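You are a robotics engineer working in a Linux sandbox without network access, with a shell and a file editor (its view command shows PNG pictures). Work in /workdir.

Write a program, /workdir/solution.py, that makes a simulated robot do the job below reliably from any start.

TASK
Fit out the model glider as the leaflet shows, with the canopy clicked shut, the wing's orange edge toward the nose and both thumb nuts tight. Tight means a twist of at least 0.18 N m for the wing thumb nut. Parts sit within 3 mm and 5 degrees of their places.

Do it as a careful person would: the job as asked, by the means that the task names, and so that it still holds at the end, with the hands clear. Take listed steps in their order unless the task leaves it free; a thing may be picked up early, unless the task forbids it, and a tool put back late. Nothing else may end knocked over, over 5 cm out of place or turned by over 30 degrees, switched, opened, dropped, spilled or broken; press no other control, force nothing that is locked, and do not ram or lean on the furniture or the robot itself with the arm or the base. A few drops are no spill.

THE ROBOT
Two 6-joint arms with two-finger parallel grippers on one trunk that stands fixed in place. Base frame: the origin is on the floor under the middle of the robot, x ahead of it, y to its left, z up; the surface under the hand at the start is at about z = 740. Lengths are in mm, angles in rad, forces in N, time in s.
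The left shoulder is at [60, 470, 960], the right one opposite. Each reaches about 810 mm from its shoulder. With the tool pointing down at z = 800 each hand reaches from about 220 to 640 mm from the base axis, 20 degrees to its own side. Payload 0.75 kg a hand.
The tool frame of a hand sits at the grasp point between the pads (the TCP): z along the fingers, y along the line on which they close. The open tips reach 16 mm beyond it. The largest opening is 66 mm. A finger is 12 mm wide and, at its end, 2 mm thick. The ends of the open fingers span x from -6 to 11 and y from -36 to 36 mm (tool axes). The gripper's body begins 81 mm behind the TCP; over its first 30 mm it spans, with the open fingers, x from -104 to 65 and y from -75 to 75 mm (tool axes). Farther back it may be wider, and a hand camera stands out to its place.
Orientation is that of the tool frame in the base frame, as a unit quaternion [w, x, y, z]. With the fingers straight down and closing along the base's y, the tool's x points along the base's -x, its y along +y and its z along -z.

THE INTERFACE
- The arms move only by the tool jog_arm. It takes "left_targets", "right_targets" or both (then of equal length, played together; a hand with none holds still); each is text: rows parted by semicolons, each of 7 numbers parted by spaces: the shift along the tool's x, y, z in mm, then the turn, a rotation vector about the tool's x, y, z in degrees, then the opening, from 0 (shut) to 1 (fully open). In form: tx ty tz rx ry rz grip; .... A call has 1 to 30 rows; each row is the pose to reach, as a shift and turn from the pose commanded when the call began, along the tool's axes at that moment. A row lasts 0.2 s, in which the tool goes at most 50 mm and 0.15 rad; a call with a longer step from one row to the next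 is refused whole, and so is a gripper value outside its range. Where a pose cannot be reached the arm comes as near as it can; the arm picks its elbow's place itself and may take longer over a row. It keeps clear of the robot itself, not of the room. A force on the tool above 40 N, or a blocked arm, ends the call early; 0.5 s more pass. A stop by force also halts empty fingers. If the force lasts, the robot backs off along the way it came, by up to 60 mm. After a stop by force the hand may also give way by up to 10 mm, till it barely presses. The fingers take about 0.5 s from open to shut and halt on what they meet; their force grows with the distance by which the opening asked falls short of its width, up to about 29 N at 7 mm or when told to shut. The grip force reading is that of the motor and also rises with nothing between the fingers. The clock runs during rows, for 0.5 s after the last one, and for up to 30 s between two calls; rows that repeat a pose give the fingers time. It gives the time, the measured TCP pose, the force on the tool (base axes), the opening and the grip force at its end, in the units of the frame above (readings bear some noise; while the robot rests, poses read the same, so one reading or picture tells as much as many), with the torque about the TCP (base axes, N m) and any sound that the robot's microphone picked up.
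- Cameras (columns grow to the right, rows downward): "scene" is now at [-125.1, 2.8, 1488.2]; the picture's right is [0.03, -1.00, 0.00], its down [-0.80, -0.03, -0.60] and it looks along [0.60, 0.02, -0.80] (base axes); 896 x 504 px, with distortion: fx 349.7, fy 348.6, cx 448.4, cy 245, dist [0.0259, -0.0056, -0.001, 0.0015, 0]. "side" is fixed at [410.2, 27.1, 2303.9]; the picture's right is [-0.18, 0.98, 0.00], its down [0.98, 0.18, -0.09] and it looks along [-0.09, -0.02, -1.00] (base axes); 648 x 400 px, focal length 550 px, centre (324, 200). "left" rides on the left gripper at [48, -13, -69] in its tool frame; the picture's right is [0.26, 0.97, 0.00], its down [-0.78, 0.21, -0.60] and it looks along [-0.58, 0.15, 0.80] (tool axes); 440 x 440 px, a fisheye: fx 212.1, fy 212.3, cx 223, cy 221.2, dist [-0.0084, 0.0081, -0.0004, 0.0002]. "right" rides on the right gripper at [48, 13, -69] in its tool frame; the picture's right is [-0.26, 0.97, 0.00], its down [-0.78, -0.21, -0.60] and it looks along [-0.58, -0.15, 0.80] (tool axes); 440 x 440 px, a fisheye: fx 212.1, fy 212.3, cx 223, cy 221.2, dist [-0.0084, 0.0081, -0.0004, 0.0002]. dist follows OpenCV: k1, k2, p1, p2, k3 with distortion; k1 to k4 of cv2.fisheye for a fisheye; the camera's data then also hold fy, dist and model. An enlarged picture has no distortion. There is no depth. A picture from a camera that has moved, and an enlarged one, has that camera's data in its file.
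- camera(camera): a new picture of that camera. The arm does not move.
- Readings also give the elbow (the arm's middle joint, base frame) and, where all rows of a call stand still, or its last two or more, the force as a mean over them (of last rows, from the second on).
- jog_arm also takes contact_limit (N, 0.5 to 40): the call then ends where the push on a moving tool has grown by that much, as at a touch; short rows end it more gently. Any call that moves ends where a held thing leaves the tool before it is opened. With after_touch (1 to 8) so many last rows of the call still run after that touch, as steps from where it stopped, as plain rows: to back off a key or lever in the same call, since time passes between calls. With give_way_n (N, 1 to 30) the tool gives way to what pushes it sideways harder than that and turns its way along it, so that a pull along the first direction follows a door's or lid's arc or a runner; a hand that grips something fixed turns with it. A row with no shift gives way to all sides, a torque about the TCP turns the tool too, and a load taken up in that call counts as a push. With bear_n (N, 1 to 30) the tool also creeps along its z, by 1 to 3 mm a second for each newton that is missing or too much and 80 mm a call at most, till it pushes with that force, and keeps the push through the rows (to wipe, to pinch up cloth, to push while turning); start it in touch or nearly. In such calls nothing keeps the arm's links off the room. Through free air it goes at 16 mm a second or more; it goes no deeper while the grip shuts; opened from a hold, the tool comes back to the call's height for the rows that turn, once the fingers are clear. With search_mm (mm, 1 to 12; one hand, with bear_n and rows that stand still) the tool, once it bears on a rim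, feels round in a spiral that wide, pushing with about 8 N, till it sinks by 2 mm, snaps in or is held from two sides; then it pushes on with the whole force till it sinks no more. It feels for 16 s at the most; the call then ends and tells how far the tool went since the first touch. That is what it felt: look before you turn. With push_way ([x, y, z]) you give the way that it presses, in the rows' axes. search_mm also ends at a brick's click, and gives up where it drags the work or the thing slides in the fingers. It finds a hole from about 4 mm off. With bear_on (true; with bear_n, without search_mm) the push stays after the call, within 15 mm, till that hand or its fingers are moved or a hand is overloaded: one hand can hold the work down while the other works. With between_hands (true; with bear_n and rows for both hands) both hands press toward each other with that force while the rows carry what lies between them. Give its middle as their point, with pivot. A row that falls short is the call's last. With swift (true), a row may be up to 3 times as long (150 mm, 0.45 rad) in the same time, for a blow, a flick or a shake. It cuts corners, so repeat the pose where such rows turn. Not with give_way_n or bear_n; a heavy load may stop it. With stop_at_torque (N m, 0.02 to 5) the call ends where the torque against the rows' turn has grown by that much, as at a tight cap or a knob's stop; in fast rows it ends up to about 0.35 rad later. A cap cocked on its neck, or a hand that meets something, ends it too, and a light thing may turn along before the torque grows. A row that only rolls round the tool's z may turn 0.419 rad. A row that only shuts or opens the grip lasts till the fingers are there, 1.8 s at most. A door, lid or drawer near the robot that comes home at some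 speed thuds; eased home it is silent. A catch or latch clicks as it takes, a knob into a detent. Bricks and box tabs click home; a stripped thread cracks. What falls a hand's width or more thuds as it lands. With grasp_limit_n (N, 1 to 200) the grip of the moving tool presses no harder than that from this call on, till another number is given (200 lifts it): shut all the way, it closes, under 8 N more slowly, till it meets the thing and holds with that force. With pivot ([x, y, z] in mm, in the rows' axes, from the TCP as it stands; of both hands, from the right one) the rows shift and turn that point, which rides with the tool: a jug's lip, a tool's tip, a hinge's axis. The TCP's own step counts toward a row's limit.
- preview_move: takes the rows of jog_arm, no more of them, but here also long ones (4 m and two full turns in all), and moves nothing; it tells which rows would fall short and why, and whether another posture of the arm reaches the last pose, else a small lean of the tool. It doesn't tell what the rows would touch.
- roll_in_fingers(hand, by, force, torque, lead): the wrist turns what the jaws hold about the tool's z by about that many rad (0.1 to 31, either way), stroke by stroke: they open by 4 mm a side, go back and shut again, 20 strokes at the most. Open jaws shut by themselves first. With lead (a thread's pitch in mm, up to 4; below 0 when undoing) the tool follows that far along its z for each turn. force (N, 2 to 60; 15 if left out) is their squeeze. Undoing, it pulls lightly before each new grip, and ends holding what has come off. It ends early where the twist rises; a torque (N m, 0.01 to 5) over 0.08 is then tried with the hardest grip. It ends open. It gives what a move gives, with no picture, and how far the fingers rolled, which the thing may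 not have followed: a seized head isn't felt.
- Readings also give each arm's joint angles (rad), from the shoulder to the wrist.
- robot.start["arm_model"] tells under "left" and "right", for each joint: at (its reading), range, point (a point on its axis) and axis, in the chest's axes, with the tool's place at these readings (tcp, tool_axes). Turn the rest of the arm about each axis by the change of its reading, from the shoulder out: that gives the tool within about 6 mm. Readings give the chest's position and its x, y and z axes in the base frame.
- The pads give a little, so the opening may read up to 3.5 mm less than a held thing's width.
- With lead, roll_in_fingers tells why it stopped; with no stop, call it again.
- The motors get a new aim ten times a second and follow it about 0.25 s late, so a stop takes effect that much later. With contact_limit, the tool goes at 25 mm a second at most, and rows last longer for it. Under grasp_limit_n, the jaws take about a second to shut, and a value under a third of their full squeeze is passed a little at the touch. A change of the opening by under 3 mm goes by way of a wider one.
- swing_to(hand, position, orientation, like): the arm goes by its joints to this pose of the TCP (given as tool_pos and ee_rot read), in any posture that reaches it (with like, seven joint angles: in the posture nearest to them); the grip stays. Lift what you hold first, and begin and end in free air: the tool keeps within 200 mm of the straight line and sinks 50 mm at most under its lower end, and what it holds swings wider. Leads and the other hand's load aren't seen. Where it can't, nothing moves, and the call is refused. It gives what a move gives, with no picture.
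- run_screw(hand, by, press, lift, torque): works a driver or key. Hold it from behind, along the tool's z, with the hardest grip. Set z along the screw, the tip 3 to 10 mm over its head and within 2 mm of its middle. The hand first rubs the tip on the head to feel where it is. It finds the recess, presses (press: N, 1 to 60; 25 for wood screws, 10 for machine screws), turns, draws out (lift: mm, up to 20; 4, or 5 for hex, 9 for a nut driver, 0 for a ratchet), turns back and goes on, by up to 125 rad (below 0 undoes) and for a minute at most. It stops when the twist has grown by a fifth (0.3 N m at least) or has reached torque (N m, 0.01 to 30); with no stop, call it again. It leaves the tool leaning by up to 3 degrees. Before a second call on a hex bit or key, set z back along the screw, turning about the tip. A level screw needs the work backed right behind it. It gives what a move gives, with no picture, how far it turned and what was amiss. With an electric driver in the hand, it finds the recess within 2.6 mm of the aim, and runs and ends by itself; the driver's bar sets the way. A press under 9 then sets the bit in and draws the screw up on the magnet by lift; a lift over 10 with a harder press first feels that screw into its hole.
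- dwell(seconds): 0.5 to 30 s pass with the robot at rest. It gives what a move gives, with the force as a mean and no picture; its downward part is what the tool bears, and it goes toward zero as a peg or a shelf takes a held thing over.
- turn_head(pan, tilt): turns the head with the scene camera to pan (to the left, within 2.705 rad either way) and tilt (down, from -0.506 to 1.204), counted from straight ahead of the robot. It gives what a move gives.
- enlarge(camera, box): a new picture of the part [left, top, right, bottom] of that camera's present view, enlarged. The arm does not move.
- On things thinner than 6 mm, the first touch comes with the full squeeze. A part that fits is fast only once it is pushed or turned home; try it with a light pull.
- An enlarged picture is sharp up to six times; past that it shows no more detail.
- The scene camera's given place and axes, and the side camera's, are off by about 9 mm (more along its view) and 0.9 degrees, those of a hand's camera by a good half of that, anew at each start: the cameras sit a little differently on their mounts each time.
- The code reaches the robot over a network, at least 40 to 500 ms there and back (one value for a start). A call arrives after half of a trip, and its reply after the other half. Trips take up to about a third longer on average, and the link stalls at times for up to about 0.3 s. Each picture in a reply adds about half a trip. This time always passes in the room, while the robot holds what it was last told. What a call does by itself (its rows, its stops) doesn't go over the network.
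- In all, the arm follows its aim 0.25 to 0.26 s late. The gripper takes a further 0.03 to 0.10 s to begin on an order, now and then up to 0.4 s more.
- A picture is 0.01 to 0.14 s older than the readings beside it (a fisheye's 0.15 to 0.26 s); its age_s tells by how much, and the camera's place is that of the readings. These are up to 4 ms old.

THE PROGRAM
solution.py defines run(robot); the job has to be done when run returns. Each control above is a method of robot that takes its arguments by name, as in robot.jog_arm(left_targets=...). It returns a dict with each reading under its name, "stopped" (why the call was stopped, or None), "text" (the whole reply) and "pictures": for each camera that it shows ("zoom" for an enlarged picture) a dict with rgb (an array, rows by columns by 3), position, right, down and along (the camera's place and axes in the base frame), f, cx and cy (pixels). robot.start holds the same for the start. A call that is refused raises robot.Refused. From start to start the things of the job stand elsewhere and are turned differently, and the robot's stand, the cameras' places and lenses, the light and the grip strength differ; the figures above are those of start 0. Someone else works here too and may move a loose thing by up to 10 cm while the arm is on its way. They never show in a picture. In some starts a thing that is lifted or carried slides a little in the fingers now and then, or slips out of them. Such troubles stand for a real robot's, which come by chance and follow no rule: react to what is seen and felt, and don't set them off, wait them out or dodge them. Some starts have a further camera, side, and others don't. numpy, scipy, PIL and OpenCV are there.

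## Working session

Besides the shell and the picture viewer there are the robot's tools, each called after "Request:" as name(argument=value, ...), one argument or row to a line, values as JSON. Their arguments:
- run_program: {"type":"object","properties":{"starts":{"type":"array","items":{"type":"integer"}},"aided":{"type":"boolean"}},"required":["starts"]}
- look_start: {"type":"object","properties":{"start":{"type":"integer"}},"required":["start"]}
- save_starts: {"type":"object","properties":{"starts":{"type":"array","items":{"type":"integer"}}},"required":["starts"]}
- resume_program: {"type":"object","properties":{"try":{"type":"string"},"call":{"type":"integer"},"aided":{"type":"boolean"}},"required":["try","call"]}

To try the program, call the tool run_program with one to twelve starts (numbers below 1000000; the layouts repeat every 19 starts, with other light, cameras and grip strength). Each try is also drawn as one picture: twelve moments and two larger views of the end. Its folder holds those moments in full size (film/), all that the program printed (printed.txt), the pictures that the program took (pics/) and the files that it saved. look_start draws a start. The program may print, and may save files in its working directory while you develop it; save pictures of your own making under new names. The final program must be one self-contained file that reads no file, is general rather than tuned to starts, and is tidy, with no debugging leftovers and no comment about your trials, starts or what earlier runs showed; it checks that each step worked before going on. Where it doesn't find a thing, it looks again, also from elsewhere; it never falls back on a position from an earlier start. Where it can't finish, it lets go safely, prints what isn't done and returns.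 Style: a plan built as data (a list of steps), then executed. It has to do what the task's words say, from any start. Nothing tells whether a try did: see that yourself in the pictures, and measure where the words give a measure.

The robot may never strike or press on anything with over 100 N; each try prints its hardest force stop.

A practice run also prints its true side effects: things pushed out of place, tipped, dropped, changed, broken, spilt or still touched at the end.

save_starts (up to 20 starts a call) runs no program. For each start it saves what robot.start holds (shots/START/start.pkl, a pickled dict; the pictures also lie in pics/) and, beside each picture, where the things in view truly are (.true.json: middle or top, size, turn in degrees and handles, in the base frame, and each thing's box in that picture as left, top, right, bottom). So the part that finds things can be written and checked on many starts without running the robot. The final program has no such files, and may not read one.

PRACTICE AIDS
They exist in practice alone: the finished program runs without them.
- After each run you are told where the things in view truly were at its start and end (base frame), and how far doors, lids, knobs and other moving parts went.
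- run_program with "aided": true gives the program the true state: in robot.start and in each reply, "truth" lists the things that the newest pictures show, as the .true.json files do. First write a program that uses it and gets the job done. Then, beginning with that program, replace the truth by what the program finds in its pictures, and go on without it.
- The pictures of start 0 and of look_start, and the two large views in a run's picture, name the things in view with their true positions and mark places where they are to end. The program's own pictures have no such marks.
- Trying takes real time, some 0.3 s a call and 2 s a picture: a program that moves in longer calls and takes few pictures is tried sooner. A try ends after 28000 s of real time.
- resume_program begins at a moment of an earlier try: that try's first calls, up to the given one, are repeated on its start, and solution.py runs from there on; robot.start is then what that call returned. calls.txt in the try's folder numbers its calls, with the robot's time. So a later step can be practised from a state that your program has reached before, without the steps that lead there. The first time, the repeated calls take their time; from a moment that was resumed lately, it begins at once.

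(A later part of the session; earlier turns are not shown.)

```bash
cd /workdir && cat src/e_parts.py src/f_world.py
```

```text
# ---------------------------------------------------------------- parts and the ways to hold them

def spins(count):
    return np.array([turn(Z, 2 * np.pi * k / count) for k in range(count)])


def half_turns(centre):
    return np.array([np.eye(4)] + [shift(centre) @ turn(axis, np.pi) @ shift(-np.array(centre)) for axis in (X, Y, Z)])


Grasp = namedtuple("Grasp", "hand width cost")


def fan(point, across, width, cost=0.0, short=0.0):
    """Grasps that close along one line of a part, with the fingers coming from every side."""
    first = np.cross(across, Z if abs(across[2]) < 0.5 else X)
    ways = [rotation(across * angle) @ first for angle in np.arange(0, 360, 7.5) * DEG]
    return [Grasp(pose(np.c_[np.cross(y, z), y, z], np.array(point) - short * z), width, cost)
            for z in ways for y in (across, -across)]


class Kind:
    """A kind of part: its looks, its symmetries, the sides it can rest on and the ways to grasp it.

    The rests are directions in the part that may point up, each with the cost of setting it down so.
    """

    def __init__(self, shape, paint, symmetries, rests, grasps):
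        self.shape, self.paint, self.symmetries, self.rests = shape, paint, symmetries, rests
        self.round = len(symmetries) > 12
        self.centre = (shape.corners.min(0) + shape.corners.max(0)) / 2
        self.skin = shape.along_edges(np.arange(len(shape.edge_solid)), 0.0)
        self.skin = self.skin[np.unique((self.skin / 5).round(), axis=0, return_index=True)[1]]
        kept, seen = [], set()
        for grasp in grasps:
            if key(grasp.hand) not in seen and shape.depth_inside(apply(grasp.hand, BODY_SKIN), 5) <= 0:
                kept.append(grasp)
                seen.update(key(T) for T in symmetries @ grasp.hand)
        self.grasps = kept

    def resting(self, up, yaw, x, y, floor):
        """The pose in which the part rests on a floor with its middle over a point."""
        T = turn(Z, yaw) @ pose(swing_onto(up, Z)) @ shift(-self.centre)
        return shift(x, y, floor - apply(T, self.shape.corners)[:, 2].min()) @ T

    def nearest(self, T, to):
        """Of the poses that look like T, the one that is turned least from another pose."""
        if self.round:
            return pose(swing_onto(to[:3, 2], T[:3, 2]) @ to[:3, :3], T[:3, 3])
        alike = T @ self.symmetries
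        return alike[np.einsum("nij,ij->n", alike[:, :3, :3], to[:3, :3]).argmax()]


def key(T):
    return tuple((T[:3].ravel() + 1e-4).round(2))


def block_kind(paint, length):
    centre = (0, 0, 12)
    grasps = [g for across, width in ((X, 26), (Y, length), (Z, 24)) for g in fan(centre, across, width, short=2)]
    return Kind(block(paint, length), paint, half_turns(centre), [(Z, 0), (X, 0), (Y, 0)], grasps)


ONE = np.eye(4)[None]
KINDS = {
    "ballast": block_kind("gold", 24),
    "battery": block_kind("blue", 40),
    "logger": block_kind("green", 28),
    "canopy": Kind(CANOPY, "black", spins(2), [(Z, 0), (X, 1), (-Z, 1)],
                   fan((0, 0, 15), X, 40) + fan((0, 18, 15), X, 40, 0.3) + fan((0, 0, 16), Z, 32, 0.5)),
    "nose": Kind(NOSE, "orange", spins(24), [(Z, 0), (X, 3)], fan((0, 0, 13), X, 32, short=-2)),
    "tailplane": Kind(TAILPLANE, "white", half_turns((0, 0, 4)), [(Z, 0)],
                      fan((0, 0, 4), Y, 46, short=-1.5) + fan((20, 0, 4), Y, 46, 0.4, short=-1.5)),
    "fin": Kind(FIN, "orange", ONE, [(Z, 1), (X, 0), (-X, 0)],
                fan((0, 0, 6), X, 13) + fan((0, -8, 40), X, 6.5, 1.5) + fan((0, 0, 7), Y, 46, 1)),
    "wing": Kind(WING, "orange", ONE, [(Z, 0), (-Z, 9)],
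                 [g for x in (0, -20, 20, -40, 40) for g in fan((x, 0, 4.5), Y, 56, (x / 35) ** 2, short=-1.5)]),
    "nut": Kind(NUT, "red", spins(24), [(Z, 0), (-Z, 0), (X, 1.5)], fan((0, 0, 9.5), X, 25.5, short=-1.5)),
    "sensor": Kind(SENSOR, "green", spins(6), [(Z, 1.5), (Y, 0)], fan((0, 0, 14), Y, 17) + fan((0, 0, 14), X, 19.5, 0.6)),
}


class Part(Body):
    """One part of the kit. Its pose is None as long as it hasn't been found."""

    def __init__(self, name, T=None):
        self.name, self.kind = name, KINDS[name]
        super().__init__(self.kind.shape, T)
        self.views = []
        self.seat = None

    def middle(self):
        return apply(self.T, self.kind.centre)


# A seat is a part's pose on the fuselage. The part slides home against the way out, over the depth.
Seat = namedtuple("Seat", "name T way_out depth")


# ---------------------------------------------------------------- clearance

class Relief:
    """The height of everything that a hand must stay above, as maps over the kit frame."""
    CELL = 2.0
    CORNER = np.array([-560, -800])
    SIZE = np.array([500, 800])
    GROWTH = (1, 2, 6)

    def __init__(self, bodies, base):
        x, y = np.meshgrid(*[c + self.CELL * (np.arange(n) + 0.5) for c, n in zip(self.CORNER, self.SIZE)], indexing="ij")
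        height = np.full(x.shape, -BOARD_THICKNESS, np.float32)
        # The leaflet and other people's things stand behind the board.
        behind = x - BOARD_HALF[0] - 85
        height[behind > 0] = np.minimum(60 + 1.5 * behind[behind > 0], 270)
        ahead, left = np.moveaxis(apply(inverse(base), np.stack([x, y, 0 * x], -1))[..., :2], -1, 0)
        from_shoulder = np.hypot(ahead - SHOULDER["left"][0], np.abs(left) - SHOULDER["left"][1])
        for region, top in ((ahead < 172, 835), (from_shoulder < 105, 850), (from_shoulder < 80, 1010)):
            height[region] = top + base[2, 3]
        for body in bodies:
            for solid in body.shape.solids:
                self.raise_by(height, x, y, solid, body.T)
        self.exact = height
        self.maps = [cv2.dilate(height, cv2.getStructuringElement(cv2.MORPH_ELLIPSE, (2 * n + 1,) * 2)) for n in self.GROWTH]

    def cells(self, points):
        cells = np.clip(((points[..., :2] - self.CORNER) / self.CELL).astype(int), 0, self.SIZE - 1)
        return cells[..., 0], cells[..., 1]

    def raise_by(self, height, x, y, solid, T):
        rows, columns = self.cells(apply(T, solid.corners))
        patch = slice(rows.min(), rows.max() + 1), slice(columns.min(), columns.max() + 1)
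        planes = solid.planes @ inverse(T)
        rise = np.where(np.abs(planes[:, 2]) < 1e-4, 1e-4, planes[:, 2])
        level = -(x[patch][..., None] * planes[:, 0] + y[patch][..., None] * planes[:, 1] + planes[:, 3]) / rise
        top, bottom = level[..., rise > 0].min(-1), level[..., rise < 0].max(-1)
        height[patch] = np.where(top >= bottom, np.maximum(height[patch], top), height[patch])

    def above(self, poses, points, growth):
        """For each pose, how high the lowest of the points is over the relief."""
        moved = points.astype(np.float32) @ np.swapaxes(poses[:, :3, :3], 1, 2).astype(np.float32) + poses[:, None, :3, 3].astype(np.float32)
        return (moved[..., 2] - self.maps[growth][self.cells(moved)]).min(1)

    def clearance(self, poses, gap):
        """Room under a hand whose fingers move between the given openings, beyond what it needs."""
        def both(points):
            return np.vstack([(points + (0, g / 2, 0)) * (1, side, 1) for g in np.ravel(gap) for side in (-1, 1)])
        return np.minimum.reduce([self.above(poses, both(FINGER_SKIN), 0),
                                  self.above(poses, both(SHANK_SKIN), 1) - 1,
                                  self.above(poses, BODY_SKIN, 2) - 4])
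# ---------------------------------------------------------------- keeping track of the work

class World:
    """Where the board, the fuselage, the parts and the hands are believed to be."""
    FUSELAGE_FLOOR = spread((0.3, 0.3, 0.03), (0.03, 0.03, 0.15))

    def __init__(self, robot):
        self.robot = robot
        self.hands = {side: Hand(robot, side) for side in ("left", "right")}
        self.table, self.board = Body(TABLE, np.eye(4)), Body(BOARD, np.eye(4))
        self.fuselage = Body(FUSELAGE, shift(10, 0, 0))
        self.fuselage_doubt = np.linalg.inv(spread((8, 8, 0.03), (0.03, 0.03, 3)))
        self.parts = [Part(name) for name in KINDS for _ in range(2 if name in ("nut", "sensor") else 1)]
        self.base = None

    def other(self, hand):
        return self.hands["left" if hand.side == "right" else "right"]

    def held(self):
        return [hand.holding for hand in self.hands.values() if hand.holding]

    def glider(self):
        return [self.fuselage] + [part for part in self.parts if part.seat]

    def standing(self, *but):
        """All bodies at rest whose places are known."""
        away = self.held() + list(but)
        return [self.board, self.fuselage] + [p for p in self.parts if p.T is not None and p not in away]

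    def relief(self, *but):
        return Relief(self.standing(*but), self.base)

    def disturb(self, shift_mm=1.5, turn_deg=1.0):
        """Notes that the glider has been touched and may have slid."""
        self.fuselage_doubt = self.fuselage_doubt + np.linalg.inv(spread((shift_mm, shift_mm, 1e-3), (1e-3, 1e-3, turn_deg)))

    def scenery(self, view, *more):
        """The bodies in a view; the fingers in it only hide things."""
        return [self.table] + self.standing(*more) + view.masks + list(more)

    def support(self, body, view):
        return Edges(view, body, self.scenery(view, *([body] if isinstance(body, Part) else []))).support()

    def find_board(self, picture):
        """Finds the board in a picture of the scene camera and sets up the kit frame. Tells whether it did."""
        view, top, cell = View(picture), TABLE_HEIGHT + BOARD_THICKNESS, 5
        colour = view.rgb.astype(np.float32) + 12
        yellow = np.clip((colour[..., 1] - colour[..., 2]) / colour.sum(2), 0, 0.15)
        grid = np.mgrid[-450:451:cell, -800:801:cell].transpose(1, 2, 0)
        pattern = np.pad(np.ones(2 * BOARD_HALF // cell, np.float32), 6)
        found = []
        for yaw in np.arange(-45, 46, 2.5) * DEG:
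            frame = shift(450, 0, top) @ turn(Z, yaw)
            pixels = view.project(apply(frame, np.c_[grid.reshape(-1, 2), np.zeros(grid.size // 2)]))
            match = cv2.matchTemplate(view.read(yellow, pixels.reshape(grid.shape)), pattern, cv2.TM_CCOEFF_NORMED)
            corner = np.unravel_index(match.argmax(), match.shape)
            found.append((match.max(), frame @ shift(*(grid[corner] + (np.array(pattern.shape) - 1) * cell / 2), 0)))
        view.T = inverse(max(found, key=lambda f: f[0])[1]) @ view.given
        fit([(view, [self.board, self.fuselage], self.scenery(view))], [unknown([view], spread((25, 25, 10), (1, 1, 2)))], (10, 6, 4, 3))
        if self.support(self.board, view) < 0.3:
            return False
        # The board lies level on the table, whatever the error of the camera's mount.
        seen = view.given @ inverse(view.T)
        eye = view.given[:3, 3]
        place = eye + (seen[:3, 3] - eye) * (top - eye[2]) / (seen[2, 3] - eye[2])
        self.base = inverse(pose(turn(Z, rotvec(seen)[2]), place))
        for side, hand in self.hands.items():
            hand.calibration = Calibration(side, self.base, inverse(TIP) @ hand.given_mount)
        return True

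    @staticmethod
    def find_fingers(hand, views):
        """Finds where the camera truly sits on a hand, from the outline of the open fingers."""
        fingers = Body(finger_pair(hand.gap, FINGER), np.eye(4))
        bodies = [fingers, Body(finger_pair(hand.gap, *KNUCKLE), np.eye(4), mask=True), Body(BACKDROP, np.eye(4))]
        given = inverse(TIP) @ hand.given_mount
        for view in views:
            view.T = given
        fit([(view, [fingers], bodies) for view in views], [unknown(views, spread((4, 4, 8), 0.4, given))], (35, 20, 8, 3))
        hand.calibration.mount = views[0].T
        return max(Edges(view, fingers, bodies).support() for view in views) > 0.6

    def snap(self, hand):
        """Takes a picture with a hand's camera."""
        view = View(self.robot.camera(camera=hand.side)["pictures"][hand.side])
        hand.read_pose = view.given @ inverse(hand.given_mount)
        hand.joints = backward(hand.side, hand.read_pose)
        return view

    def zoom(self, hand, view, point, span=85.0):
        """An enlarged picture of the surroundings of a point in the hand's present view."""
        half = np.clip(view.focal[0] * np.arctan(span / np.linalg.norm(point - view.T[:3, 3])), 37, 115)
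        middle = np.clip(view.project(point)[0], half, view.size - half)
        box = [int(v) for v in np.r_[middle - half, middle + half]]
        close = View(self.robot.enlarge(camera=hand.side, box=box)["pictures"]["zoom"])
        close.T, close.masks = view.T @ inverse(view.given) @ close.given, view.masks
        return close

    def look(self, hand, view=None):
        """Learns from a picture where the hand, the glider and the part in the fingers are."""
        view, calibration = view or self.snap(hand), hand.calibration
        view.T = calibration.camera(hand.joints)
        view.masks = [Body(finger_pair(hand.gap, FINGER, *KNUCKLE), hand.pose(), mask=True)]
        if hand.holding:
            self.fit_hold(hand, view)
            view.masks.append(Body(hand.holding.shape, hand.held_pose(), mask=True))
        covariance = self.fit_view(view, calibration.doubt(hand.joints))
        calibration.learn(hand.joints, view.T, covariance)
        if hand.holding:
            hand.holding.T = hand.held_pose()
        return view

    def fit_view(self, view, doubt):
        """Fits the camera and the glider to a picture. Returns the covariance of the camera's pose."""
        glider = self.glider()
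        unknowns = [unknown([view] + view.masks, np.linalg.inv(doubt)), unknown(glider, np.linalg.inv(self.fuselage_doubt))]
        near = max(view.T[2, 3] - 50, 90)
        blur = view.focal[0] * np.sqrt(np.trace(doubt[:3, :3] + self.fuselage_doubt[:3, :3]) / near ** 2 + np.trace(doubt[3:, 3:]))
        reaches = (45, 25, 12, 5, 3) if blur > 12 else (22, 8, 3) if blur > 5 else (12, 5, 3)
        seen = fit([(view, [self.board] + glider, self.scenery(view))], unknowns, reaches)
        covariance = np.linalg.inv(seen + block_diag(*[u.information for u in unknowns]))
        self.fuselage_doubt = np.diag(np.maximum(np.diag(covariance[6:, 6:]), 1 / np.diag(self.FUSELAGE_FLOOR)))
        return covariance[:6, :6]

    def fit_hold(self, hand, view):
        """Measures how the held part sits between the fingers, allowing that it has slid."""
        part, T, results = hand.holding, hand.pose(), []
        for information, reaches, handicap in ((spread((1.2, 0.6, 1.2), (0.8, 1.2, 0.6), T), (10, 5, 3), 0),
                                               (spread((5, 1, 5), (3, 10, 3), T), (35, 16, 6, 3), 0.07)):
            part.T = T @ hand.hold
            fit([(view, [part], self.scenery(view, part))], [unknown([Body(None, T), part], information)], reaches)
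            results.append((self.support(part, view) - handicap, inverse(T) @ part.T))
        hand.hold_support, hand.hold = max(results, key=lambda r: r[0])

    def fit_part(self, part, views, information, reaches, tries=16):
        """Fits a part that stands still to pictures. Returns how well the last of them bears it out."""
        sights = [(view, [part], self.scenery(view, part)) for view in views]
        fit(sights, [unknown([Body(None, shift(part.middle())), part], information)], reaches, tries)
        return self.support(part, views[-1])
```

```bash
cd /workdir && cat src/h_routes.py src/i_finding.py
```

```text
# ---------------------------------------------------------------- choosing grasps and paths

PARK = np.array([0.0, -0.25, 1.85, 0.0, 1.5, 0.0])
HOVER = 40.0

Route = namedtuple("Route", "cost hand grasp pick staging")


def strain(hand, poses):
    """What it costs to work at each hand pose; infinite where the hand can't get there from above."""
    joints = hand.calibration.joints(poses)
    room = np.minimum(joint_room(joints), joint_room(hand.calibration.joints(raised(poses, HOVER))) + 0.06)
    tilt = np.arccos(np.clip(-poses[:, 2, 2], -1, 1))
    camera_height = poses[:, 2, :3] @ unit(hand.calibration.mount[:3, 3])
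    cost = ((tilt / (50 * DEG)) ** 2 + 1.5 * np.clip((1.1 - joints[:, 2]) / 0.6, 0, None) ** 2
            + np.clip(1 - room / 0.25, 0, None) ** 2 + 2 * np.clip(0.7 - camera_height, 0, None) + 8 * poses[:, 2, 1] ** 2)
    return np.where(room > 0.02, cost, np.inf)


def working_cost(hand, poses, gaps, relief, lean=27 * DEG):
    """As strain, but also counting how near the hand comes to other things."""
    cost = np.full(len(poses), np.inf)
    open_ones = np.flatnonzero((poses[:, 2, 2] < -0.3) & (np.abs(poses[:, 2, 1]) < np.sin(lean)))
    cost[open_ones] = strain(hand, poses[open_ones])
    open_ones = np.flatnonzero(np.isfinite(cost))
    for batch in np.array_split(open_ones, len(open_ones) // 2000 + 1):
        room = relief.clearance(poses[batch], gaps)
        cost[batch] += np.where(room > 0.5, np.clip(1 - room / 6, 0, None), np.inf)
    return cost


def grasp_costs(hand, kind, poses, relief, spare, lean=27 * DEG):
    """Costs of holding a part at each pose, by grasp and symmetry, and the hand's poses for them."""
    hands = poses[:, None, None] @ (kind.symmetries @ np.array([g.hand for g in kind.grasps])[:, None])
    widths = np.array([g.width for g in kind.grasps])
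    cost = np.zeros(hands.shape[:3])
    for width in np.unique(widths):
        some = hands[:, widths == width]
        gaps = width, min(width + spare, FULL_GAP)
        cost[:, widths == width] = working_cost(hand, some.reshape(-1, 4, 4), gaps, relief, lean).reshape(some.shape[:3])
    return cost + np.array([g.cost for g in kind.grasps])[:, None] / 2, hands


def staging_poses(kind, relief):
    """Poses in which a part can be set down on free spots of the board, and the cost of each."""
    spots = np.mgrid[-110:111:20, -400:401:20].reshape(2, -1).T.astype(float)
    radius = np.linalg.norm(kind.skin - kind.centre, axis=1).max()
    ring = lathe([(0, r) for r in np.linspace(0, radius + 22, 6)], sides=24)
    spots = spots[relief.above(np.array([shift(x, y, 0) for x, y in spots]), ring, 1) > -0.5]
    spots = spots[(np.abs(spots) < BOARD_HALF - min(radius, 20) - 5).all(1)]
    chosen = list(spots[np.argsort(np.linalg.norm(spots - (-110, 0), axis=1))[:1]])
    while 0 < len(chosen) < 12:
        apart = np.linalg.norm(spots[:, None] - chosen, axis=2).min(1)
        chosen.append(spots[(apart / (200 + np.linalg.norm(spots - (-110, 0), axis=1))).argmax()])
    options = [(kind.resting(up, yaw, x, y, 0.0), cost) for x, y in chosen for up, cost in kind.rests
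               for yaw in ([0] if kind.round and abs(up[2]) == 1 else np.arange(0, 360, 22.5) * DEG)]
    return np.array([T for T, _ in options]).reshape(-1, 4, 4), np.array([cost for _, cost in options])


def plan_route(world, part, goals):
    """The first move of the cheapest way to one of the goals, setting the part down on the way if need be."""
    relief, kind, hands = world.relief(part), part.kind, list(world.hands.values())
    picks, poses = zip(*(grasp_costs(hand, kind, part.T[None], relief, 10) for hand in hands))
    picks = np.array(picks)[:, 0]
    direct = np.array([grasp_costs(hand, kind, goals, relief, 6)[0].min((0, 2)) for hand in hands])
    onward, stages = direct, None
    if (picks.min(2) + direct).min() > 5:
        stages, extra = staging_poses(kind, relief)
        there = np.array([grasp_costs(hand, kind, stages, relief, 14, 5 * DEG)[0].min(2) for hand in hands])
        for _ in range(3):
            via = there + (3 + extra + (there + onward[:, None]).min((0, 2)))[:, None]
            onward = np.minimum(direct, via.min(1, initial=np.inf))
    total = picks + onward[..., None]
    h, g, s = np.unravel_index(total.argmin(), total.shape)
    if not np.isfinite(total[h, g, s]):
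        return None
    staging = None if direct[h, g] <= onward[h, g] else stages[via[h, :, g].argmin()]
    return Route(total[h, g, s], hands[h], kind.grasps[g], poses[h][0, g, s], staging)


def plan_place(hand, goals, relief):
    """Of the poses that look like one of the goals, the best for the part as it is held, or None."""
    options = (goals[:, None] @ hand.holding.kind.symmetries).reshape(-1, 4, 4)
    cost = working_cost(hand, options @ inverse(hand.hold), (hand.gap, min(hand.gap + 5, FULL_GAP)), relief)
    return options[cost.argmin()] if np.isfinite(cost.min()) else None


def travel(world, hand, target, **options):
    """Takes a hand up, across clear of everything, and down to the target."""
    relief, start, calibration = world.relief(), hand.pose(), hand.calibration
    gaps = hand.gap, options.get("opening", hand.gap)
    for rise in range(0, 250, 20):
        height = max(start[2, 3], target[2, 3]) + rise
        ends = [raised(T, height - T[2, 3]) for T in (start, target)]
        first, last = (np.clip(calibration.joints(T), JOINT_LOW - 0.1, JOINT_HIGH + 0.05) for T in ends)
        across = np.linspace(first, last, 4 + int(np.abs(last - first).max() / 0.05))
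        poses = calibration.hand(across)
        room = relief.clearance(poses, gaps).min()
        if hand.holding:
            room = min(room, relief.above(poses @ hand.hold, hand.holding.kind.skin, 2).min())
        if room > 18:
            break
    legs = [hand.line(start, poses[0]), across, hand.line(poses[-1], target)]
    moving = [leg for leg, before in zip(legs, (hand.joints, first, last)) if np.abs(leg[-1] - before).max() > 0.004]
    if hand.follow(*(moving or legs[-1:]), step=32 if hand.holding else 45, **options):
        raise Trouble(f"the {hand.side} hand was stopped on its way")


def park(world, hand):
    if np.abs(hand.joints - PARK).max() > 0.15:
        travel(world, hand, hand.calibration.hand(PARK))


def make_way_for(world, hand):
    for other in world.hands.values():
        if other is not hand:
            park(world, other)
# ---------------------------------------------------------------- finding the parts

# Where the kit's holders keep a part. These are the first places to look at.
HOLDERS = {"wing": shift(-100, 0, 10) @ turn(Z, 90 * DEG), "tailplane": shift(40, -270, 10),
           "fin": shift(75, -370, 0), "nose": shift(90, 322, 34) @ turn(X, -90 * DEG)}
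SPOTS = np.array([(x, y, 0.0) for x in (-80, 90) for y in (-410, -260, -90, 90, 260, 410)])
FLOORS = np.array([0, -BOARD_THICKNESS, 10])
LEVEL = spread((5, 5, 0.3), (0.3, 0.3, 8))
LOOSE = spread((4, 4, 4), (10, 10, 10))
SURE = 0.55


def floor_under(point):
    return 0.0 if (np.abs(point[:2]) < BOARD_HALF).all() else -BOARD_THICKNESS


def look_at(world, point, distance=160.0, hand=None, unlike=()):
    """Brings a hand's camera over a point, from elsewhere than the given places, and looks."""
    turns = np.array([turn(Z, yaw) @ turn(Y, np.pi + lean) for yaw in np.arange(0, 360, 15) * DEG for lean in np.arange(-45, 46, 15) * DEG])
    poses = shift(point) @ turns @ shift(-35, 0, -distance)
    relief, options = world.relief(), []
    for candidate in [hand] if hand else world.hands.values():
        eyes = (poses @ candidate.calibration.mount)[:, :3, 3]
        cost = working_cost(candidate, poses, FULL_GAP, relief) + 0.3 * np.abs(candidate.calibration.joints(poses) - candidate.joints).max(1)
        for place in unlike:
            cost += 3 * np.clip(1 - np.linalg.norm(eyes - place, axis=1) / (0.7 * distance + 40), 0, None)
        options.append((cost.min() + np.linalg.norm(point - apply(world.base, SHOULDER[candidate.side])) / 150, candidate, poses[cost.argmin()]))
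    cost, hand, target = min(options, key=lambda o: o[0])
    if not np.isfinite(cost):
        raise Trouble("no hand can get a view of that place")
    make_way_for(world, hand)
    travel(world, hand, target, opening=FULL_GAP, rest=1)
    return hand, world.look(hand)


class Standouts:
    """A map of how a view differs from the bare board and table."""
    CELL = 3.0

    def __init__(self, world, view):
        foot = view.at_height(view.centre, 0.0)[0] * 0.4 + view.T[:3, 3] * 0.6
        grid = np.mgrid[-330:331:self.CELL, -330:331:self.CELL].transpose(1, 2, 0) + foot[:2]
        self.points = np.c_[grid.reshape(-1, 2), np.full(grid.size // 2, 6.0)]
        self.view, self.size = view, grid.shape[:2]
        self.signal = view.read(view.signal, view.project(self.points).reshape(grid.shape))
        self.open = (view.faces(self.points, 6) & (apply(inverse(world.base), self.points)[:, 0] > 176)
                     & (np.abs(self.points[:, :2]) < BOARD_HALF + 170).all(1))
        hits = self.hits([world.table] + world.standing() + view.masks)
        self.bare, self.floor = np.zeros(self.size, np.float32), np.zeros_like(self.signal)
        for number in (0, 1):
            surface = cv2.erode(np.float32((hits[0] == number) & (hits[1] == 0)), np.ones((3, 3)))
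            weight = surface
            for _ in range(4):
                mean = cv2.GaussianBlur(self.signal * weight[..., None], (0, 0), 12) / (cv2.GaussianBlur(weight, (0, 0), 12)[..., None] + 1e-6)
                weight = surface / (1 + ((self.signal - mean) ** 2).sum(2) / 15 ** 2) ** 2
            self.bare += surface
            self.floor += mean * surface[..., None]

    def hits(self, bodies):
        """For each cell, the body and the solid that the view shows there."""
        eye = self.view.T[:3, 3]
        hits, numbers = cast(eye, unit(self.points[self.open] - eye), bodies), np.full((2, len(self.points)), -1)
        numbers[:, self.open] = hits.body, hits.solid
        return numbers.reshape(2, *self.size)

    def explain(self, part):
        self.bare *= 1 - cv2.dilate(np.float32(self.hits([part])[0] == 0), np.ones((5, 5)))

    def places(self, kind, count):
        """The places that stand out most in the way that a kind of part would."""
        weights = np.array([0.5, 1, 1], np.float32)
        change = (self.signal - self.floor) * weights
        merit = np.linalg.norm(change, axis=2)
        if kind.paint not in ("gold", "steel"):
            along = (change * unit((CHANNELS @ COLOURS[kind.paint] - self.floor) * weights)).sum(2)
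            merit = np.clip(3 * along - 2 * merit, 0, None)
        radius = min(np.ptp(kind.shape.corners, axis=0).mean() / 2, 25)
        merit = cv2.GaussianBlur(np.float32(np.minimum(merit, 70) * self.bare), (0, 0), 0.6 * radius / self.CELL).ravel()
        places = []
        while len(places) < count and merit.max() > 7:
            places.append(self.points[merit.argmax()])
            merit[np.linalg.norm(self.points - places[-1], axis=1) < 1.5 * radius + 8] = 0
        return places


def has_paint(world, part, view):
    """Whether the picture has the part's colour where the part is believed to be."""
    eye, bodies = view.T[:3, 3], world.scenery(view, part)
    points = apply(part.T, part.kind.centre + np.concatenate([s * (part.kind.skin - part.kind.centre) for s in (0.3, 0.55, 0.8)]))
    points = points[view.faces(points)]
    hits = cast(eye, unit(points - eye), bodies)
    materials = np.array([solid.material for solid in part.shape.solids])
    own = (hits.body == len(bodies) - 1) & (materials[hits.solid % len(materials)] == part.kind.paint)
    if own.sum() < 3:
        return False
    light, *tint = view.read(view.signal, view.project(points[own])).mean(0)
    if part.kind.paint in ("black", "white", "steel"):
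        return np.hypot(*tint) < 0.3 * light + 18 and dict(black=light < 130, white=light > 110, steel=light > 35)[part.kind.paint]
    return np.hypot(*tint) > 14 and angle_between(np.array(tint), (CHANNELS @ COLOURS[part.kind.paint])[1:]) < 40 * DEG


def level_pose(part):
    """The nearest pose in which the part rests on a floor, and by how much it is turned from that."""
    kind = part.kind
    ups = np.array([S[:3, :3] @ up for S in kind.symmetries for up, _ in kind.rests]) @ part.T[:3, :3].T
    up = ups[ups[:, 2].argmax()]
    T = shift(part.middle()) @ pose(swing_onto(up, Z)) @ shift(-part.middle()) @ part.T
    bottom = apply(T, kind.shape.corners)[:, 2].min()
    floor = FLOORS[np.abs(FLOORS - bottom).argmin()] if len(part.views) > 1 else floor_under(part.middle())
    return raised(T, floor - bottom), angle_between(up, Z)


def refine(world, part, view, reaches=(16, 6, 3)):
    """Fits a loose part to a new picture and to the one before. Returns how well it matches."""
    part.views = part.views[-1:] + [view]
    support = world.fit_part(part, part.views, LOOSE, reaches)
    loose, (level, tilt) = part.T, level_pose(part)
    if tilt < 12 * DEG:
        part.T = level
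        level_support = world.fit_part(part, part.views, LEVEL, (10, 5, 3))
        if level_support > support - 0.05:
            return level_support
    part.T = loose
    return support


def recognise(world, part, view, place):
    """Tries a part in all the ways it can lie at a place in a view. Returns how well the best matches."""
    kind, floor, guesses = part.kind, floor_under(place), []
    for up, _ in kind.rests:
        for yaw in kind.yaws(up, 20 * DEG):
            height = apply(kind.resting(up, yaw, 0, 0, floor), kind.centre)[2]
            part.T = kind.resting(up, yaw, *view.at_height(view.project(place), height)[0, :2], floor)
            guesses.append((world.fit_part(part, [view], LEVEL, (18, 6), tries=3), part.T))
    results = []
    for _, part.T in sorted(guesses, key=lambda g: -g[0])[:5]:
        part.views = []
        results.append((refine(world, part, view) * has_paint(world, part, view), part.T))
    support, part.T = max(results, key=lambda r: r[0])
    return support


def search_view(world, hand, view, wanted):
    """Looks for lost parts in the hand's present view."""
    standouts, closeups = None, []

    def closeup(place):
        for close in closeups:
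            if close.faces(place, 110)[0]:
                return close
        closeups.append(world.zoom(hand, view, place))
        return closeups[-1]

    for part in sorted(wanted, key=lambda p: (p.name not in HOLDERS, p.kind.paint in ("gold", "steel"))):
        if part.name in HOLDERS and view.faces(HOLDERS[part.name][:3, 3], 25)[0]:
            part.T, part.views = HOLDERS[part.name], [view]
            if world.fit_part(part, [view], LEVEL, (10, 5, 3)) > SURE and has_paint(world, part, view):
                continue
        part.T = None
        standouts = standouts or Standouts(world, view)
        for place in standouts.places(part.kind, 3):
            if recognise(world, part, view if part.name == "wing" else closeup(place), place) > SURE:
                standouts.explain(part)
                break
            part.T = None
```

```bash
cd /workdir && cat dev/harness.py dev/e5.py dev/mock.py dev/ld.py dev/replay.py dev/lg.sh dev/build.py dev/mont.py
```

```text
import os, pickle, time, json, glob, sys, traceback
np.set_printoptions(precision=2,suppress=True,linewidth=250)
START=int(os.path.basename(os.getcwd()).split('start')[-1].split('_')[0]) if 'start' in os.path.basename(os.getcwd()) else 0
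LOG=None; ROB=None
def log(*a):
    global LOG
    if LOG is None: LOG=open('log.txt','a',buffering=1)
    print('[%d %.0f]'%(ROB.n,ROB.t) if ROB else '',*[round(x,2) if isinstance(x,float) else x for x in a],file=LOG)
class Rec:
    def __init__(s,robot,n=0):
        global ROB
        s.r=robot; s.start=robot.start; s.Refused=robot.Refused; s.n=n; s.t=0; s.calls=[]; ROB=s; s.wall=0
    def __getattr__(s,n):
        f=getattr(s.r,n)
        def g(**k):
            t=time.time(); s.n+=1; r=f(**k); s.wall+=time.time()-t; s.t=r.get('t',s.t); s.calls.append((s.n,n,k,{a:b for a,b in r.items() if a!='pictures'}))
            if r['stopped']: log('STOPPED',n,r['stopped'])
            for line in r['text'].split('\n'):
                if n not in('camera','enlarge') and not line.startswith(('t:','left','right','chest','head','stop')): log('TEXT',line[:400])
            return r
        return g
    def save(s): pickle.dump(s.calls,open('calls.pkl','wb'))
def draw(view,counted,bodies,scale=1,most=500):
    im=cv2.resize(view.rgb[...,::-1],None,fx=scale,fy=scale,interpolation=cv2.INTER_CUBIC)
    for b in counted:
        e=Edges(view,b,bodies,most)
        if not len(e.uv): continue
        t=e.matches()
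        for u,tt in zip(e.uv,t):
            x,y=((u+.5)*scale).astype(int); im[y:y+1+(scale>1),x:x+1+(scale>1)]=(0,255,0) if tt>.3 else (255,0,255)
    return im
def tw(A,B):
    d=twist_between(A,B); return np.r_[d[:3],d[3:]/DEG].round(2)
def _vget(s): d=dict(s.__dict__); d.pop('signal',None); d['rgb']=cv2.imencode('.png',d['rgb'])[1]; return d
def _vset(s,d): s.__dict__.update(d); s.rgb=cv2.imdecode(s.rgb,1); s.signal=cv2.GaussianBlur(s.rgb.astype(np.float32) @ CHANNELS.T, (0, 0), 0.6)
View.__getstate__=_vget; View.__setstate__=_vset
class P(pickle.Pickler):
    def persistent_id(s,o):
        if isinstance(o,Rec): return 'robot'
        if isinstance(o,Kind): return 'kind:'+[k for k,v in KINDS.items() if v is o][0]
        if isinstance(o,Shape):
            for k,v in KINDS.items():
                if v.shape is o: return 'shape:'+k
            for k in('TABLE','BOARD','FUSELAGE'):
                if globals()[k] is o: return 'g:'+k
        if isinstance(o,type) and globals().get(o.__name__) is o and o.__module__==World.__module__: return 'g:'+o.__name__
class U(pickle.Unpickler):
    def persistent_load(s,i):
        if i=='robot': return ROB
        a,b=i.split(':'); return globals()[b] if a=='g' else KINDS[b] if a=='kind' else KINDS[b].shape
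def dump(o,f): P(open(f,'wb')).dump(o)
def undump(f): return U(open(f,'rb')).load()
_look=World.look
def look(world,hand,view=None,**k):
    view=view or world.snap(hand); n=ROB.n if ROB else 0
    os.makedirs('ck',exist_ok=True); dump((world,hand.side,view),'ck/look%04d.pkl'%n)
    T0=hand.pose(); F0=world.fuselage.T; H0=hand.hold
    view=_look(world,hand,view,**k)
    bodies=[world.table]+world.standing()+[m for m in view.masks[:1]]+([hand.holding] if hand.holding else [])
    log('look',hand.side[0],'d',tw(T0,hand.pose()),'fus',tw(shift(10,0,0),world.fuselage.T)[[0,1,5]],'sup',Edges(view,world.fuselage,bodies).support(),
        *(['hold',tw(hand.pose()@H0,hand.held_pose()),hand.hold_support] if hand.holding else []))
    im=draw(view,[b for b in bodies[1:] if not b.mask],bodies,2); cv2.imwrite('ck/look%04d.jpg'%n,im,[cv2.IMWRITE_JPEG_QUALITY,88])
    return view
World.look=look
NAMES={'nose ballast':'ballast','model battery':'battery','flight logger':'logger','canopy':'canopy','wing thumb nut':'nut','wingtip sensor':'sensor'}
def true_parts(K):
    th=json.load(open(glob.glob(f'/workdir/shots/{K%19}/pics/*scene.true.json')[0]))['things']; B=[x for x in th if 'board' in x['name']][0]['centre']; out=[]
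    for t in th:
        if t['name'] in NAMES:
            p=Part(NAMES[t['name']]); p.T=shift(np.array(t['centre'])-[B[0],B[1],752])@turn(Z,(t['yaw']+(30 if p.name=='sensor' else 90))*DEG)@shift(-p.kind.centre); p.tilt=t['tilt']; out.append(p)
    return out
def fx(hand): return np.round(hand.force,1)
def pick(world,part,route):
    global WIDTH; hand,grasp=route.hand,route.grasp; WIDTH=grasp.width; make_way_for(world,hand)
    inpart=inverse(part.T)@route.pick
    travel(world,hand,raised(route.pick,HOVER),opening=FULL_GAP,rest=1)
    T0=part.T; s=world.refine(part,world.look(hand)); log('refine',part.name,tw(T0,part.T),s)
    part.T=part.kind.nearest(part.T,T0); T=part.T@inpart; relief=world.relief(part)
    op=next((o for o in np.minimum(grasp.width+np.array([22,16,10]),66) if relief.clearance(T[None],o)[0]>0),grasp.width+7)
    hand.go(raised(T,20),T,step=15,opening=op); hand.settle(T,1.0,2); log('at grasp',tw(hand.pose(),T),fx(hand))
    hand.grip(0); log('gap',hand.gap,'of',grasp.width,tw(hand.pose(),T),fx(hand))
    hand.holding,hand.hold=part,inverse(T)@part.T
    if part.name=='nose':
        for k in(4,10,30): hand.go(shift(0,k,0)@T,step=8,rest=2); log('pull',k,tw(T,hand.pose()),fx(hand))
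    hand.go(raised(hand.pose(),40),step=15); log('lifted',hand.gap,fx(hand))
def insert(world,hand,seat,release,search=True):
    part=hand.holding; relief=world.relief()
    goal=plan_place(hand,(world.fuselage.T@shift(seat.way_out*release)@seat.T)[None],relief)
    if goal is None: raise Trouble('no place')
    S=inverse(world.fuselage.T@shift(seat.way_out*release)@seat.T)@goal
    def offer(out): return world.fuselage.T@shift(seat.way_out*out)@seat.T@S@inverse(hand.hold)
    def where(): return tw(world.fuselage.T@seat.T@S,hand.held_pose())
    travel(world,hand,raised(offer(seat.depth+8),20)); hand.go(offer(seat.depth+8),step=10,rest=1)
    for out in(4,2.5):
        world.look(hand); log('seen',where()); hand.go(offer(seat.depth+out),step=5,rest=1); hand.settle(offer(seat.depth+out),0.4,3); log('settled',where(),fx(hand))
    hand.go(offer(seat.depth-4),step=2,rest=3); log('down',where(),fx(hand)); world.disturb(1,.5); world.look(hand); log('seen',where())
    if where()[:3]@seat.way_out>seat.depth-2.5 and search:
        way=hand.read_pose[:3,:3].T@(-seat.way_out)
        r=hand.command([hand.aim],rest=2,bear_n=6,search_mm=4,push_way=[float(v) for v in way]); hand.forget_aim(); log('searched',where(),fx(hand)); world.disturb(); world.look(hand); log('seen',where())
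    if where()[:3]@seat.way_out<seat.depth-2.0:
        out=where()[:3]@seat.way_out
        aim=hand.aim; way=hand.read_pose[:3,:3]@hand.pose()[:3,:3].T@seat.way_out
        for k in np.arange(3,out-release+6,3):
            hand.command([shift(-way*k)@aim],rest=2); log('push',where(),fx(hand))
            if hand.force@seat.way_out>18 or where()[:3]@seat.way_out<release+.3: break
    return S,offer,where
def let_go(world,hand,part,seat,S):
    hand.grip(hand.gap+9); hand.holding=None; part.T=world.fuselage.T@seat.T@S; part.seat=seat
    hand.go(raised(hand.pose(),40),step=15,opening=None); hand.grip(66); world.disturb(); v=world.look(hand)
    T0=part.T; part.views=[]; pivot=Body(None,shift(part.middle())); fit([(v,[part],world.scenery(v))],[unknown([pivot,part],spread((2,2,6),(3,3,3)))],(14,8,5,3)); log('RESULT',part.name,tw(T0,part.T),Edges(v,part,world.scenery(v)).support()); part.T=T0
def press(world,hand,point,depth):
    R=hand.pose(); T=pose(R,apply(world.fuselage.T,point)); hand.grip(0); hand.go(raised(T,12),step=15)
    for k in np.arange(8,-depth,-3):
        hand.go(raised(T,k),step=3,rest=2); log('press',k,tw(T,hand.pose())[:3],fx(hand))
        if hand.force[2]>30: break
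    world.look(hand); hand.go(raised(T,40),step=15,opening=None); hand.grip(66); world.disturb(); world.look(hand)
def S_(name,x,y,z,depth,R=np.eye(4),way=Z): return Seat(name,shift(x,y,z)@R,way,depth)
SEATS={'ballast':(S_('ballast',0,132.5,75,8),0),'battery':(S_('battery',0,96.5,75,8),0),'logger':(S_('logger',0,58.5,75,8),0),'canopy':(S_('canopy',0,94.5,75,8),0),
 'nose':(S_('nose',0,172,AXIS,24,turn(X,-90*DEG),Y),0),'tailplane':(S_('tailplane',0,-153,75,20),3),'fin':(S_('fin',0,-153,83,12),0),'wing':(S_('wing',0,-5,75,24),10),
 'nut0':(S_('nut',-30,-5,84,15),13),'nut1':(S_('nut',30,-5,84,15),13),'sensor0':(S_('sensor',-152,3,76,8),0),'sensor1':(S_('sensor',152,3,76,8),0)}
def setup(robot):
    world=World(robot); world.find_board(robot.start['pictures']['scene'])
    for h in world.hands.values():
        v=View(robot.start['pictures'][h.side]); log('fingers',world.find_fingers(h,[v])); world.look(h,v)
    world.parts=true_parts(START)+[Part('wing',shift(-100,0,10)@turn(Z,90*DEG)),Part('tailplane',shift(40,-270,10)),Part('fin',shift(75,-370,0)),Part('nose',shift(90,322,34)@turn(X,-90*DEG))]
    for h in world.hands.values():
        s=1 if h.side=='left' else -1
        for p,yaw,pitch in(((-40,s*150,190),-s*70,20),((-40,s*330,150),0,-15)):
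            T=shift(p)@turn(Z,yaw*DEG)@turn(Y,np.pi+pitch*DEG); travel(world,h,T,rest=1); v=world.snap(h); m0=h.calibration.mount
            if yaw==0:
                z=View(robot.enlarge(camera=h.side,box=[110,110,330,330])['pictures']['zoom']); log('fingers',world.find_fingers(h,[v,z]),tw(m0,h.calibration.mount))
            world.look(h,v)
    return world
def run(robot):
    robot=Rec(robot); t0=time.time()
    try:
        world=setup(robot)
        for name in ORDER.get(START,ORDER[None]):
            seat,release=SEATS[name]; log('=====',name); dump((world,name),'ck/step%04d.pkl'%robot.n)
            part=[p for p in world.parts if p.name==seat.name and not p.seat and not getattr(p,'tilt',0)>30]
            if not part: continue
            part=part[0]; route=plan_route(world,part,(world.fuselage.T@shift(seat.way_out*release)@seat.T)[None])
            if route is None or route.staging is not None: log('no direct route'); continue
            hand=route.hand; log('route',route.cost,hand.side,route.pick[:3,2],route.grasp.width)
            pick(world,part,route); S,offer,where=insert(world,hand,seat,release,seat.name!='nut')
            if seat.name=='nut':
                for k in range(3):
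                    hand.call('roll_in_fingers',hand=hand.side,by=15,lead=LEAD,torque=0.25,force=20); hand.forget_aim(); log('rolled',where(),fx(hand),hand.gap); hand.opening=hand.gap
                    if 'twist' in hand.text or 'tight' in hand.text: break
            let_go(world,hand,part,seat,S)
            if name=='canopy': press(world,hand,(0,94.5,107),20)
            if name=='wing': press(world,hand,(0,-5,84),6)
        for h in world.hands.values(): park(world,h)
        robot.turn_head(pan=0,tilt=.94); robot.enlarge(camera='scene',box=[340,180,560,320])
    except Exception: log(traceback.format_exc()); print(traceback.format_exc()[-600:])
    finally: robot.save(); log('wall',time.time()-t0,robot.wall,time.process_time())
LEAD=1.0
A=['ballast','battery','logger','canopy','nose']; B=['tailplane','fin','wing','nut0','nut1','sensor0','sensor1']
ORDER={None:A,19:B,27:B}
# dry run: ideal arm, blank pictures
import sys,os,pickle; sys.path.insert(0,'/workdir'); K=int(sys.argv[1]); os.makedirs(f'/tmp/mock_start{K}',exist_ok=True); os.chdir(f'/tmp/mock_start{K}')
if os.path.exists('log.txt'): os.remove('log.txt')
from solution import *
import solution
class Mock:
    class Refused(Exception): pass
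    def __init__(s):
        s.start=pickle.load(open(f'/workdir/shots/{K%19}/start.pkl','rb')); s.t=0; s.h={k:Hand(s,k) for k in('left','right')}
        s.aim={k:h.aim for k,h in s.h.items()}; s.gap=dict(left=66.,right=66.); s.mount={k:inverse(h.read_pose)@View(s.start['pictures'][k]).given for k,h in s.h.items()}
    def T(s,k): return forward(k,backward(k,s.aim[k])+SAG)[0]
    def reply(s):
        r=dict(stopped=None,text='t: 0',t=s.t,pictures={})
        for k in s.h: T=s.T(k); r.update({k+'_tool_pos':T[:3,3],k+'_ee_rot':np.roll(Rotation.from_matrix(T[:3,:3]).as_quat(),1),k+'_finger_gap':s.gap[k],k+'_wrist_force':[0,0,0],k+'_wrist_torque':[0,0,0]})
        return r
    def jog_arm(s,**k):
        for h in s.h:
            if h+'_targets' in k:
                rows=np.array([r.split() for r in k[h+'_targets'].split(';')],float); assert len(rows)<=30
                D=[np.eye(4)]+[screw(np.r_[r[:3],r[3:6]*DEG]) for r in rows]
                for a,b in zip(D,D[1:]): d=twist_between(a,b); assert np.linalg.norm(d[:3])<=50 and np.linalg.norm(d[3:])<=.15,d
                s.aim[h]=s.aim[h]@D[-1]; s.gap[h]=max(rows[-1,6]*66,getattr(solution,"WIDTH",20)); s.t+=.2*len(rows)+.7
        return s.reply()
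    def camera(s,camera):
        p=dict(s.start['pictures'][camera]); p['rgb']=p['rgb']*0
        if camera in s.h: T=s.T(camera)@s.mount[camera]; p.update(position=T[:3,3],right=T[:3,0],down=T[:3,1],along=T[:3,2])
        return dict(stopped=None,text='',pictures={camera:p,'zoom':p})
    def enlarge(s,camera,box): return s.camera(camera)
    def __getattr__(s,n): return lambda **k:s.reply()
run(Mock())
# offline: src + harness in one namespace
import sys,glob,os
sys.path.insert(0,'/workdir/dev')
for f in sorted(glob.glob('/workdir/src/*.py'))+['/workdir/dev/harness.py']: exec(compile(open(f).read(),f,'exec'))
from mont import mont
def log(*a): print(*[round(x,2) if isinstance(x,float) else x for x in a])
def pic(f):
    d=json.load(open(f[:-4]+'.json')); d['rgb']=cv2.imread(f)[...,::-1].copy(); return d
exec(open('/workdir/dev/ld.py').read())
run=sys.argv[1]; upto=int(sys.argv[2]); os.makedirs('/tmp/rp',exist_ok=True)
files=sorted(glob.glob(f'/workdir/runs/{run}/ck/look*.pkl')); os.chdir('/tmp/rp')
class Fake:
    def __init__(s,start): s.start=start
K=int(run.split('start')[-1])
st=dict(pickle.load(open(f'/workdir/shots/{K%19}/start.pkl','rb')))
w0,_,_=undump(files[0]); world=w0
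for side,h in world.hands.items():
    vs=[v for _,s,v in map(undump,files[:5]) if s==side]; h.calibration=Calibration(side,world.base,None); print(world.find_fingers(h,vs))
world.fuselage.T=shift(10,0,0); world.fuselage_doubt=np.linalg.inv(spread((8, 8, 0.05), (0.05, 0.05, 3)))
class ROB: n=0;t=0
for f in files:
    ROB.n=int(f[-8:-4])
    if ROB.n>upto: break
    w,side,v=undump(f); h=world.hands[side]; g=w.hands[side]
    h.calibration.moved(np.abs(g.joints-h.joints)); h.joints,h.gap=g.joints,g.gap
    if len(world.parts)!=len(w.parts): world.parts=[Part(p.name,p.T) for p in w.parts]
    for p,o in zip(world.parts,w.parts):
        if o.seat and not p.seat: p.seat=o.seat; p.T=world.fuselage.T@inverse(w.fuselage.T)@o.T; world.disturb()
        if o is g.holding and h.holding is not p: h.holding,h.hold=p,g.hold
    if not g.holding: h.holding=None
    else: world.disturb(.7,.4)
    print(ROB.n,end=' '); t=time.time(); world.look(h,v)
#!/bin/bash
grep -v -E "TEXT stop" /workdir/runs/$1/log.txt | sed -E 's/ +/ /g; s/\[ /[/g; s/ \]/]/g; s/([0-9]\.[0-9])[0-9]/\1/g; s/-?0\.0/0/g; s/\. / /g; s/\.\]/]/g; s/; the commanded pose is now the measured one/; CMD=M/; s/jog_arm stopped in //; s/ \(the readings are from after the stop\)//'
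import glob,sys
text='\n\n'.join(open(f).read().rstrip('\n')+'\n' for f in sorted(glob.glob('/workdir/src/*.py')))
for f in sys.argv[1:]: text+='\n\n'+open(f).read()
open('/workdir/solution.py','w').write(text)
import sys, cv2, numpy as np
def mont(ims,cols,out=None,size=None):
    if size: ims=[cv2.resize(i,None,fx=size/max(i.shape[:2]),fy=size/max(i.shape[:2]),interpolation=cv2.INTER_AREA) for i in ims]
    h=max(i.shape[0] for i in ims); w=max(i.shape[1] for i in ims)
    rows=-(-len(ims)//cols); M=np.zeros((rows*h,cols*w,3),np.uint8)
    for k,i in enumerate(ims): M[k//cols*h:k//cols*h+i.shape[0],k%cols*w:k%cols*w+i.shape[1]]=i
    if out: cv2.imwrite(out,M)
    return M
if __name__=='__main__':
    ims=[]
    for f in sys.argv[4:]:
        i=cv2.imread(f); cv2.putText(i,f.split('/')[-1][:-4],(3,14),0,0.5,(0,255,255),1); ims.append(i)
    mont(ims,int(sys.argv[2]),sys.argv[1],int(sys.argv[3]) or None)
```

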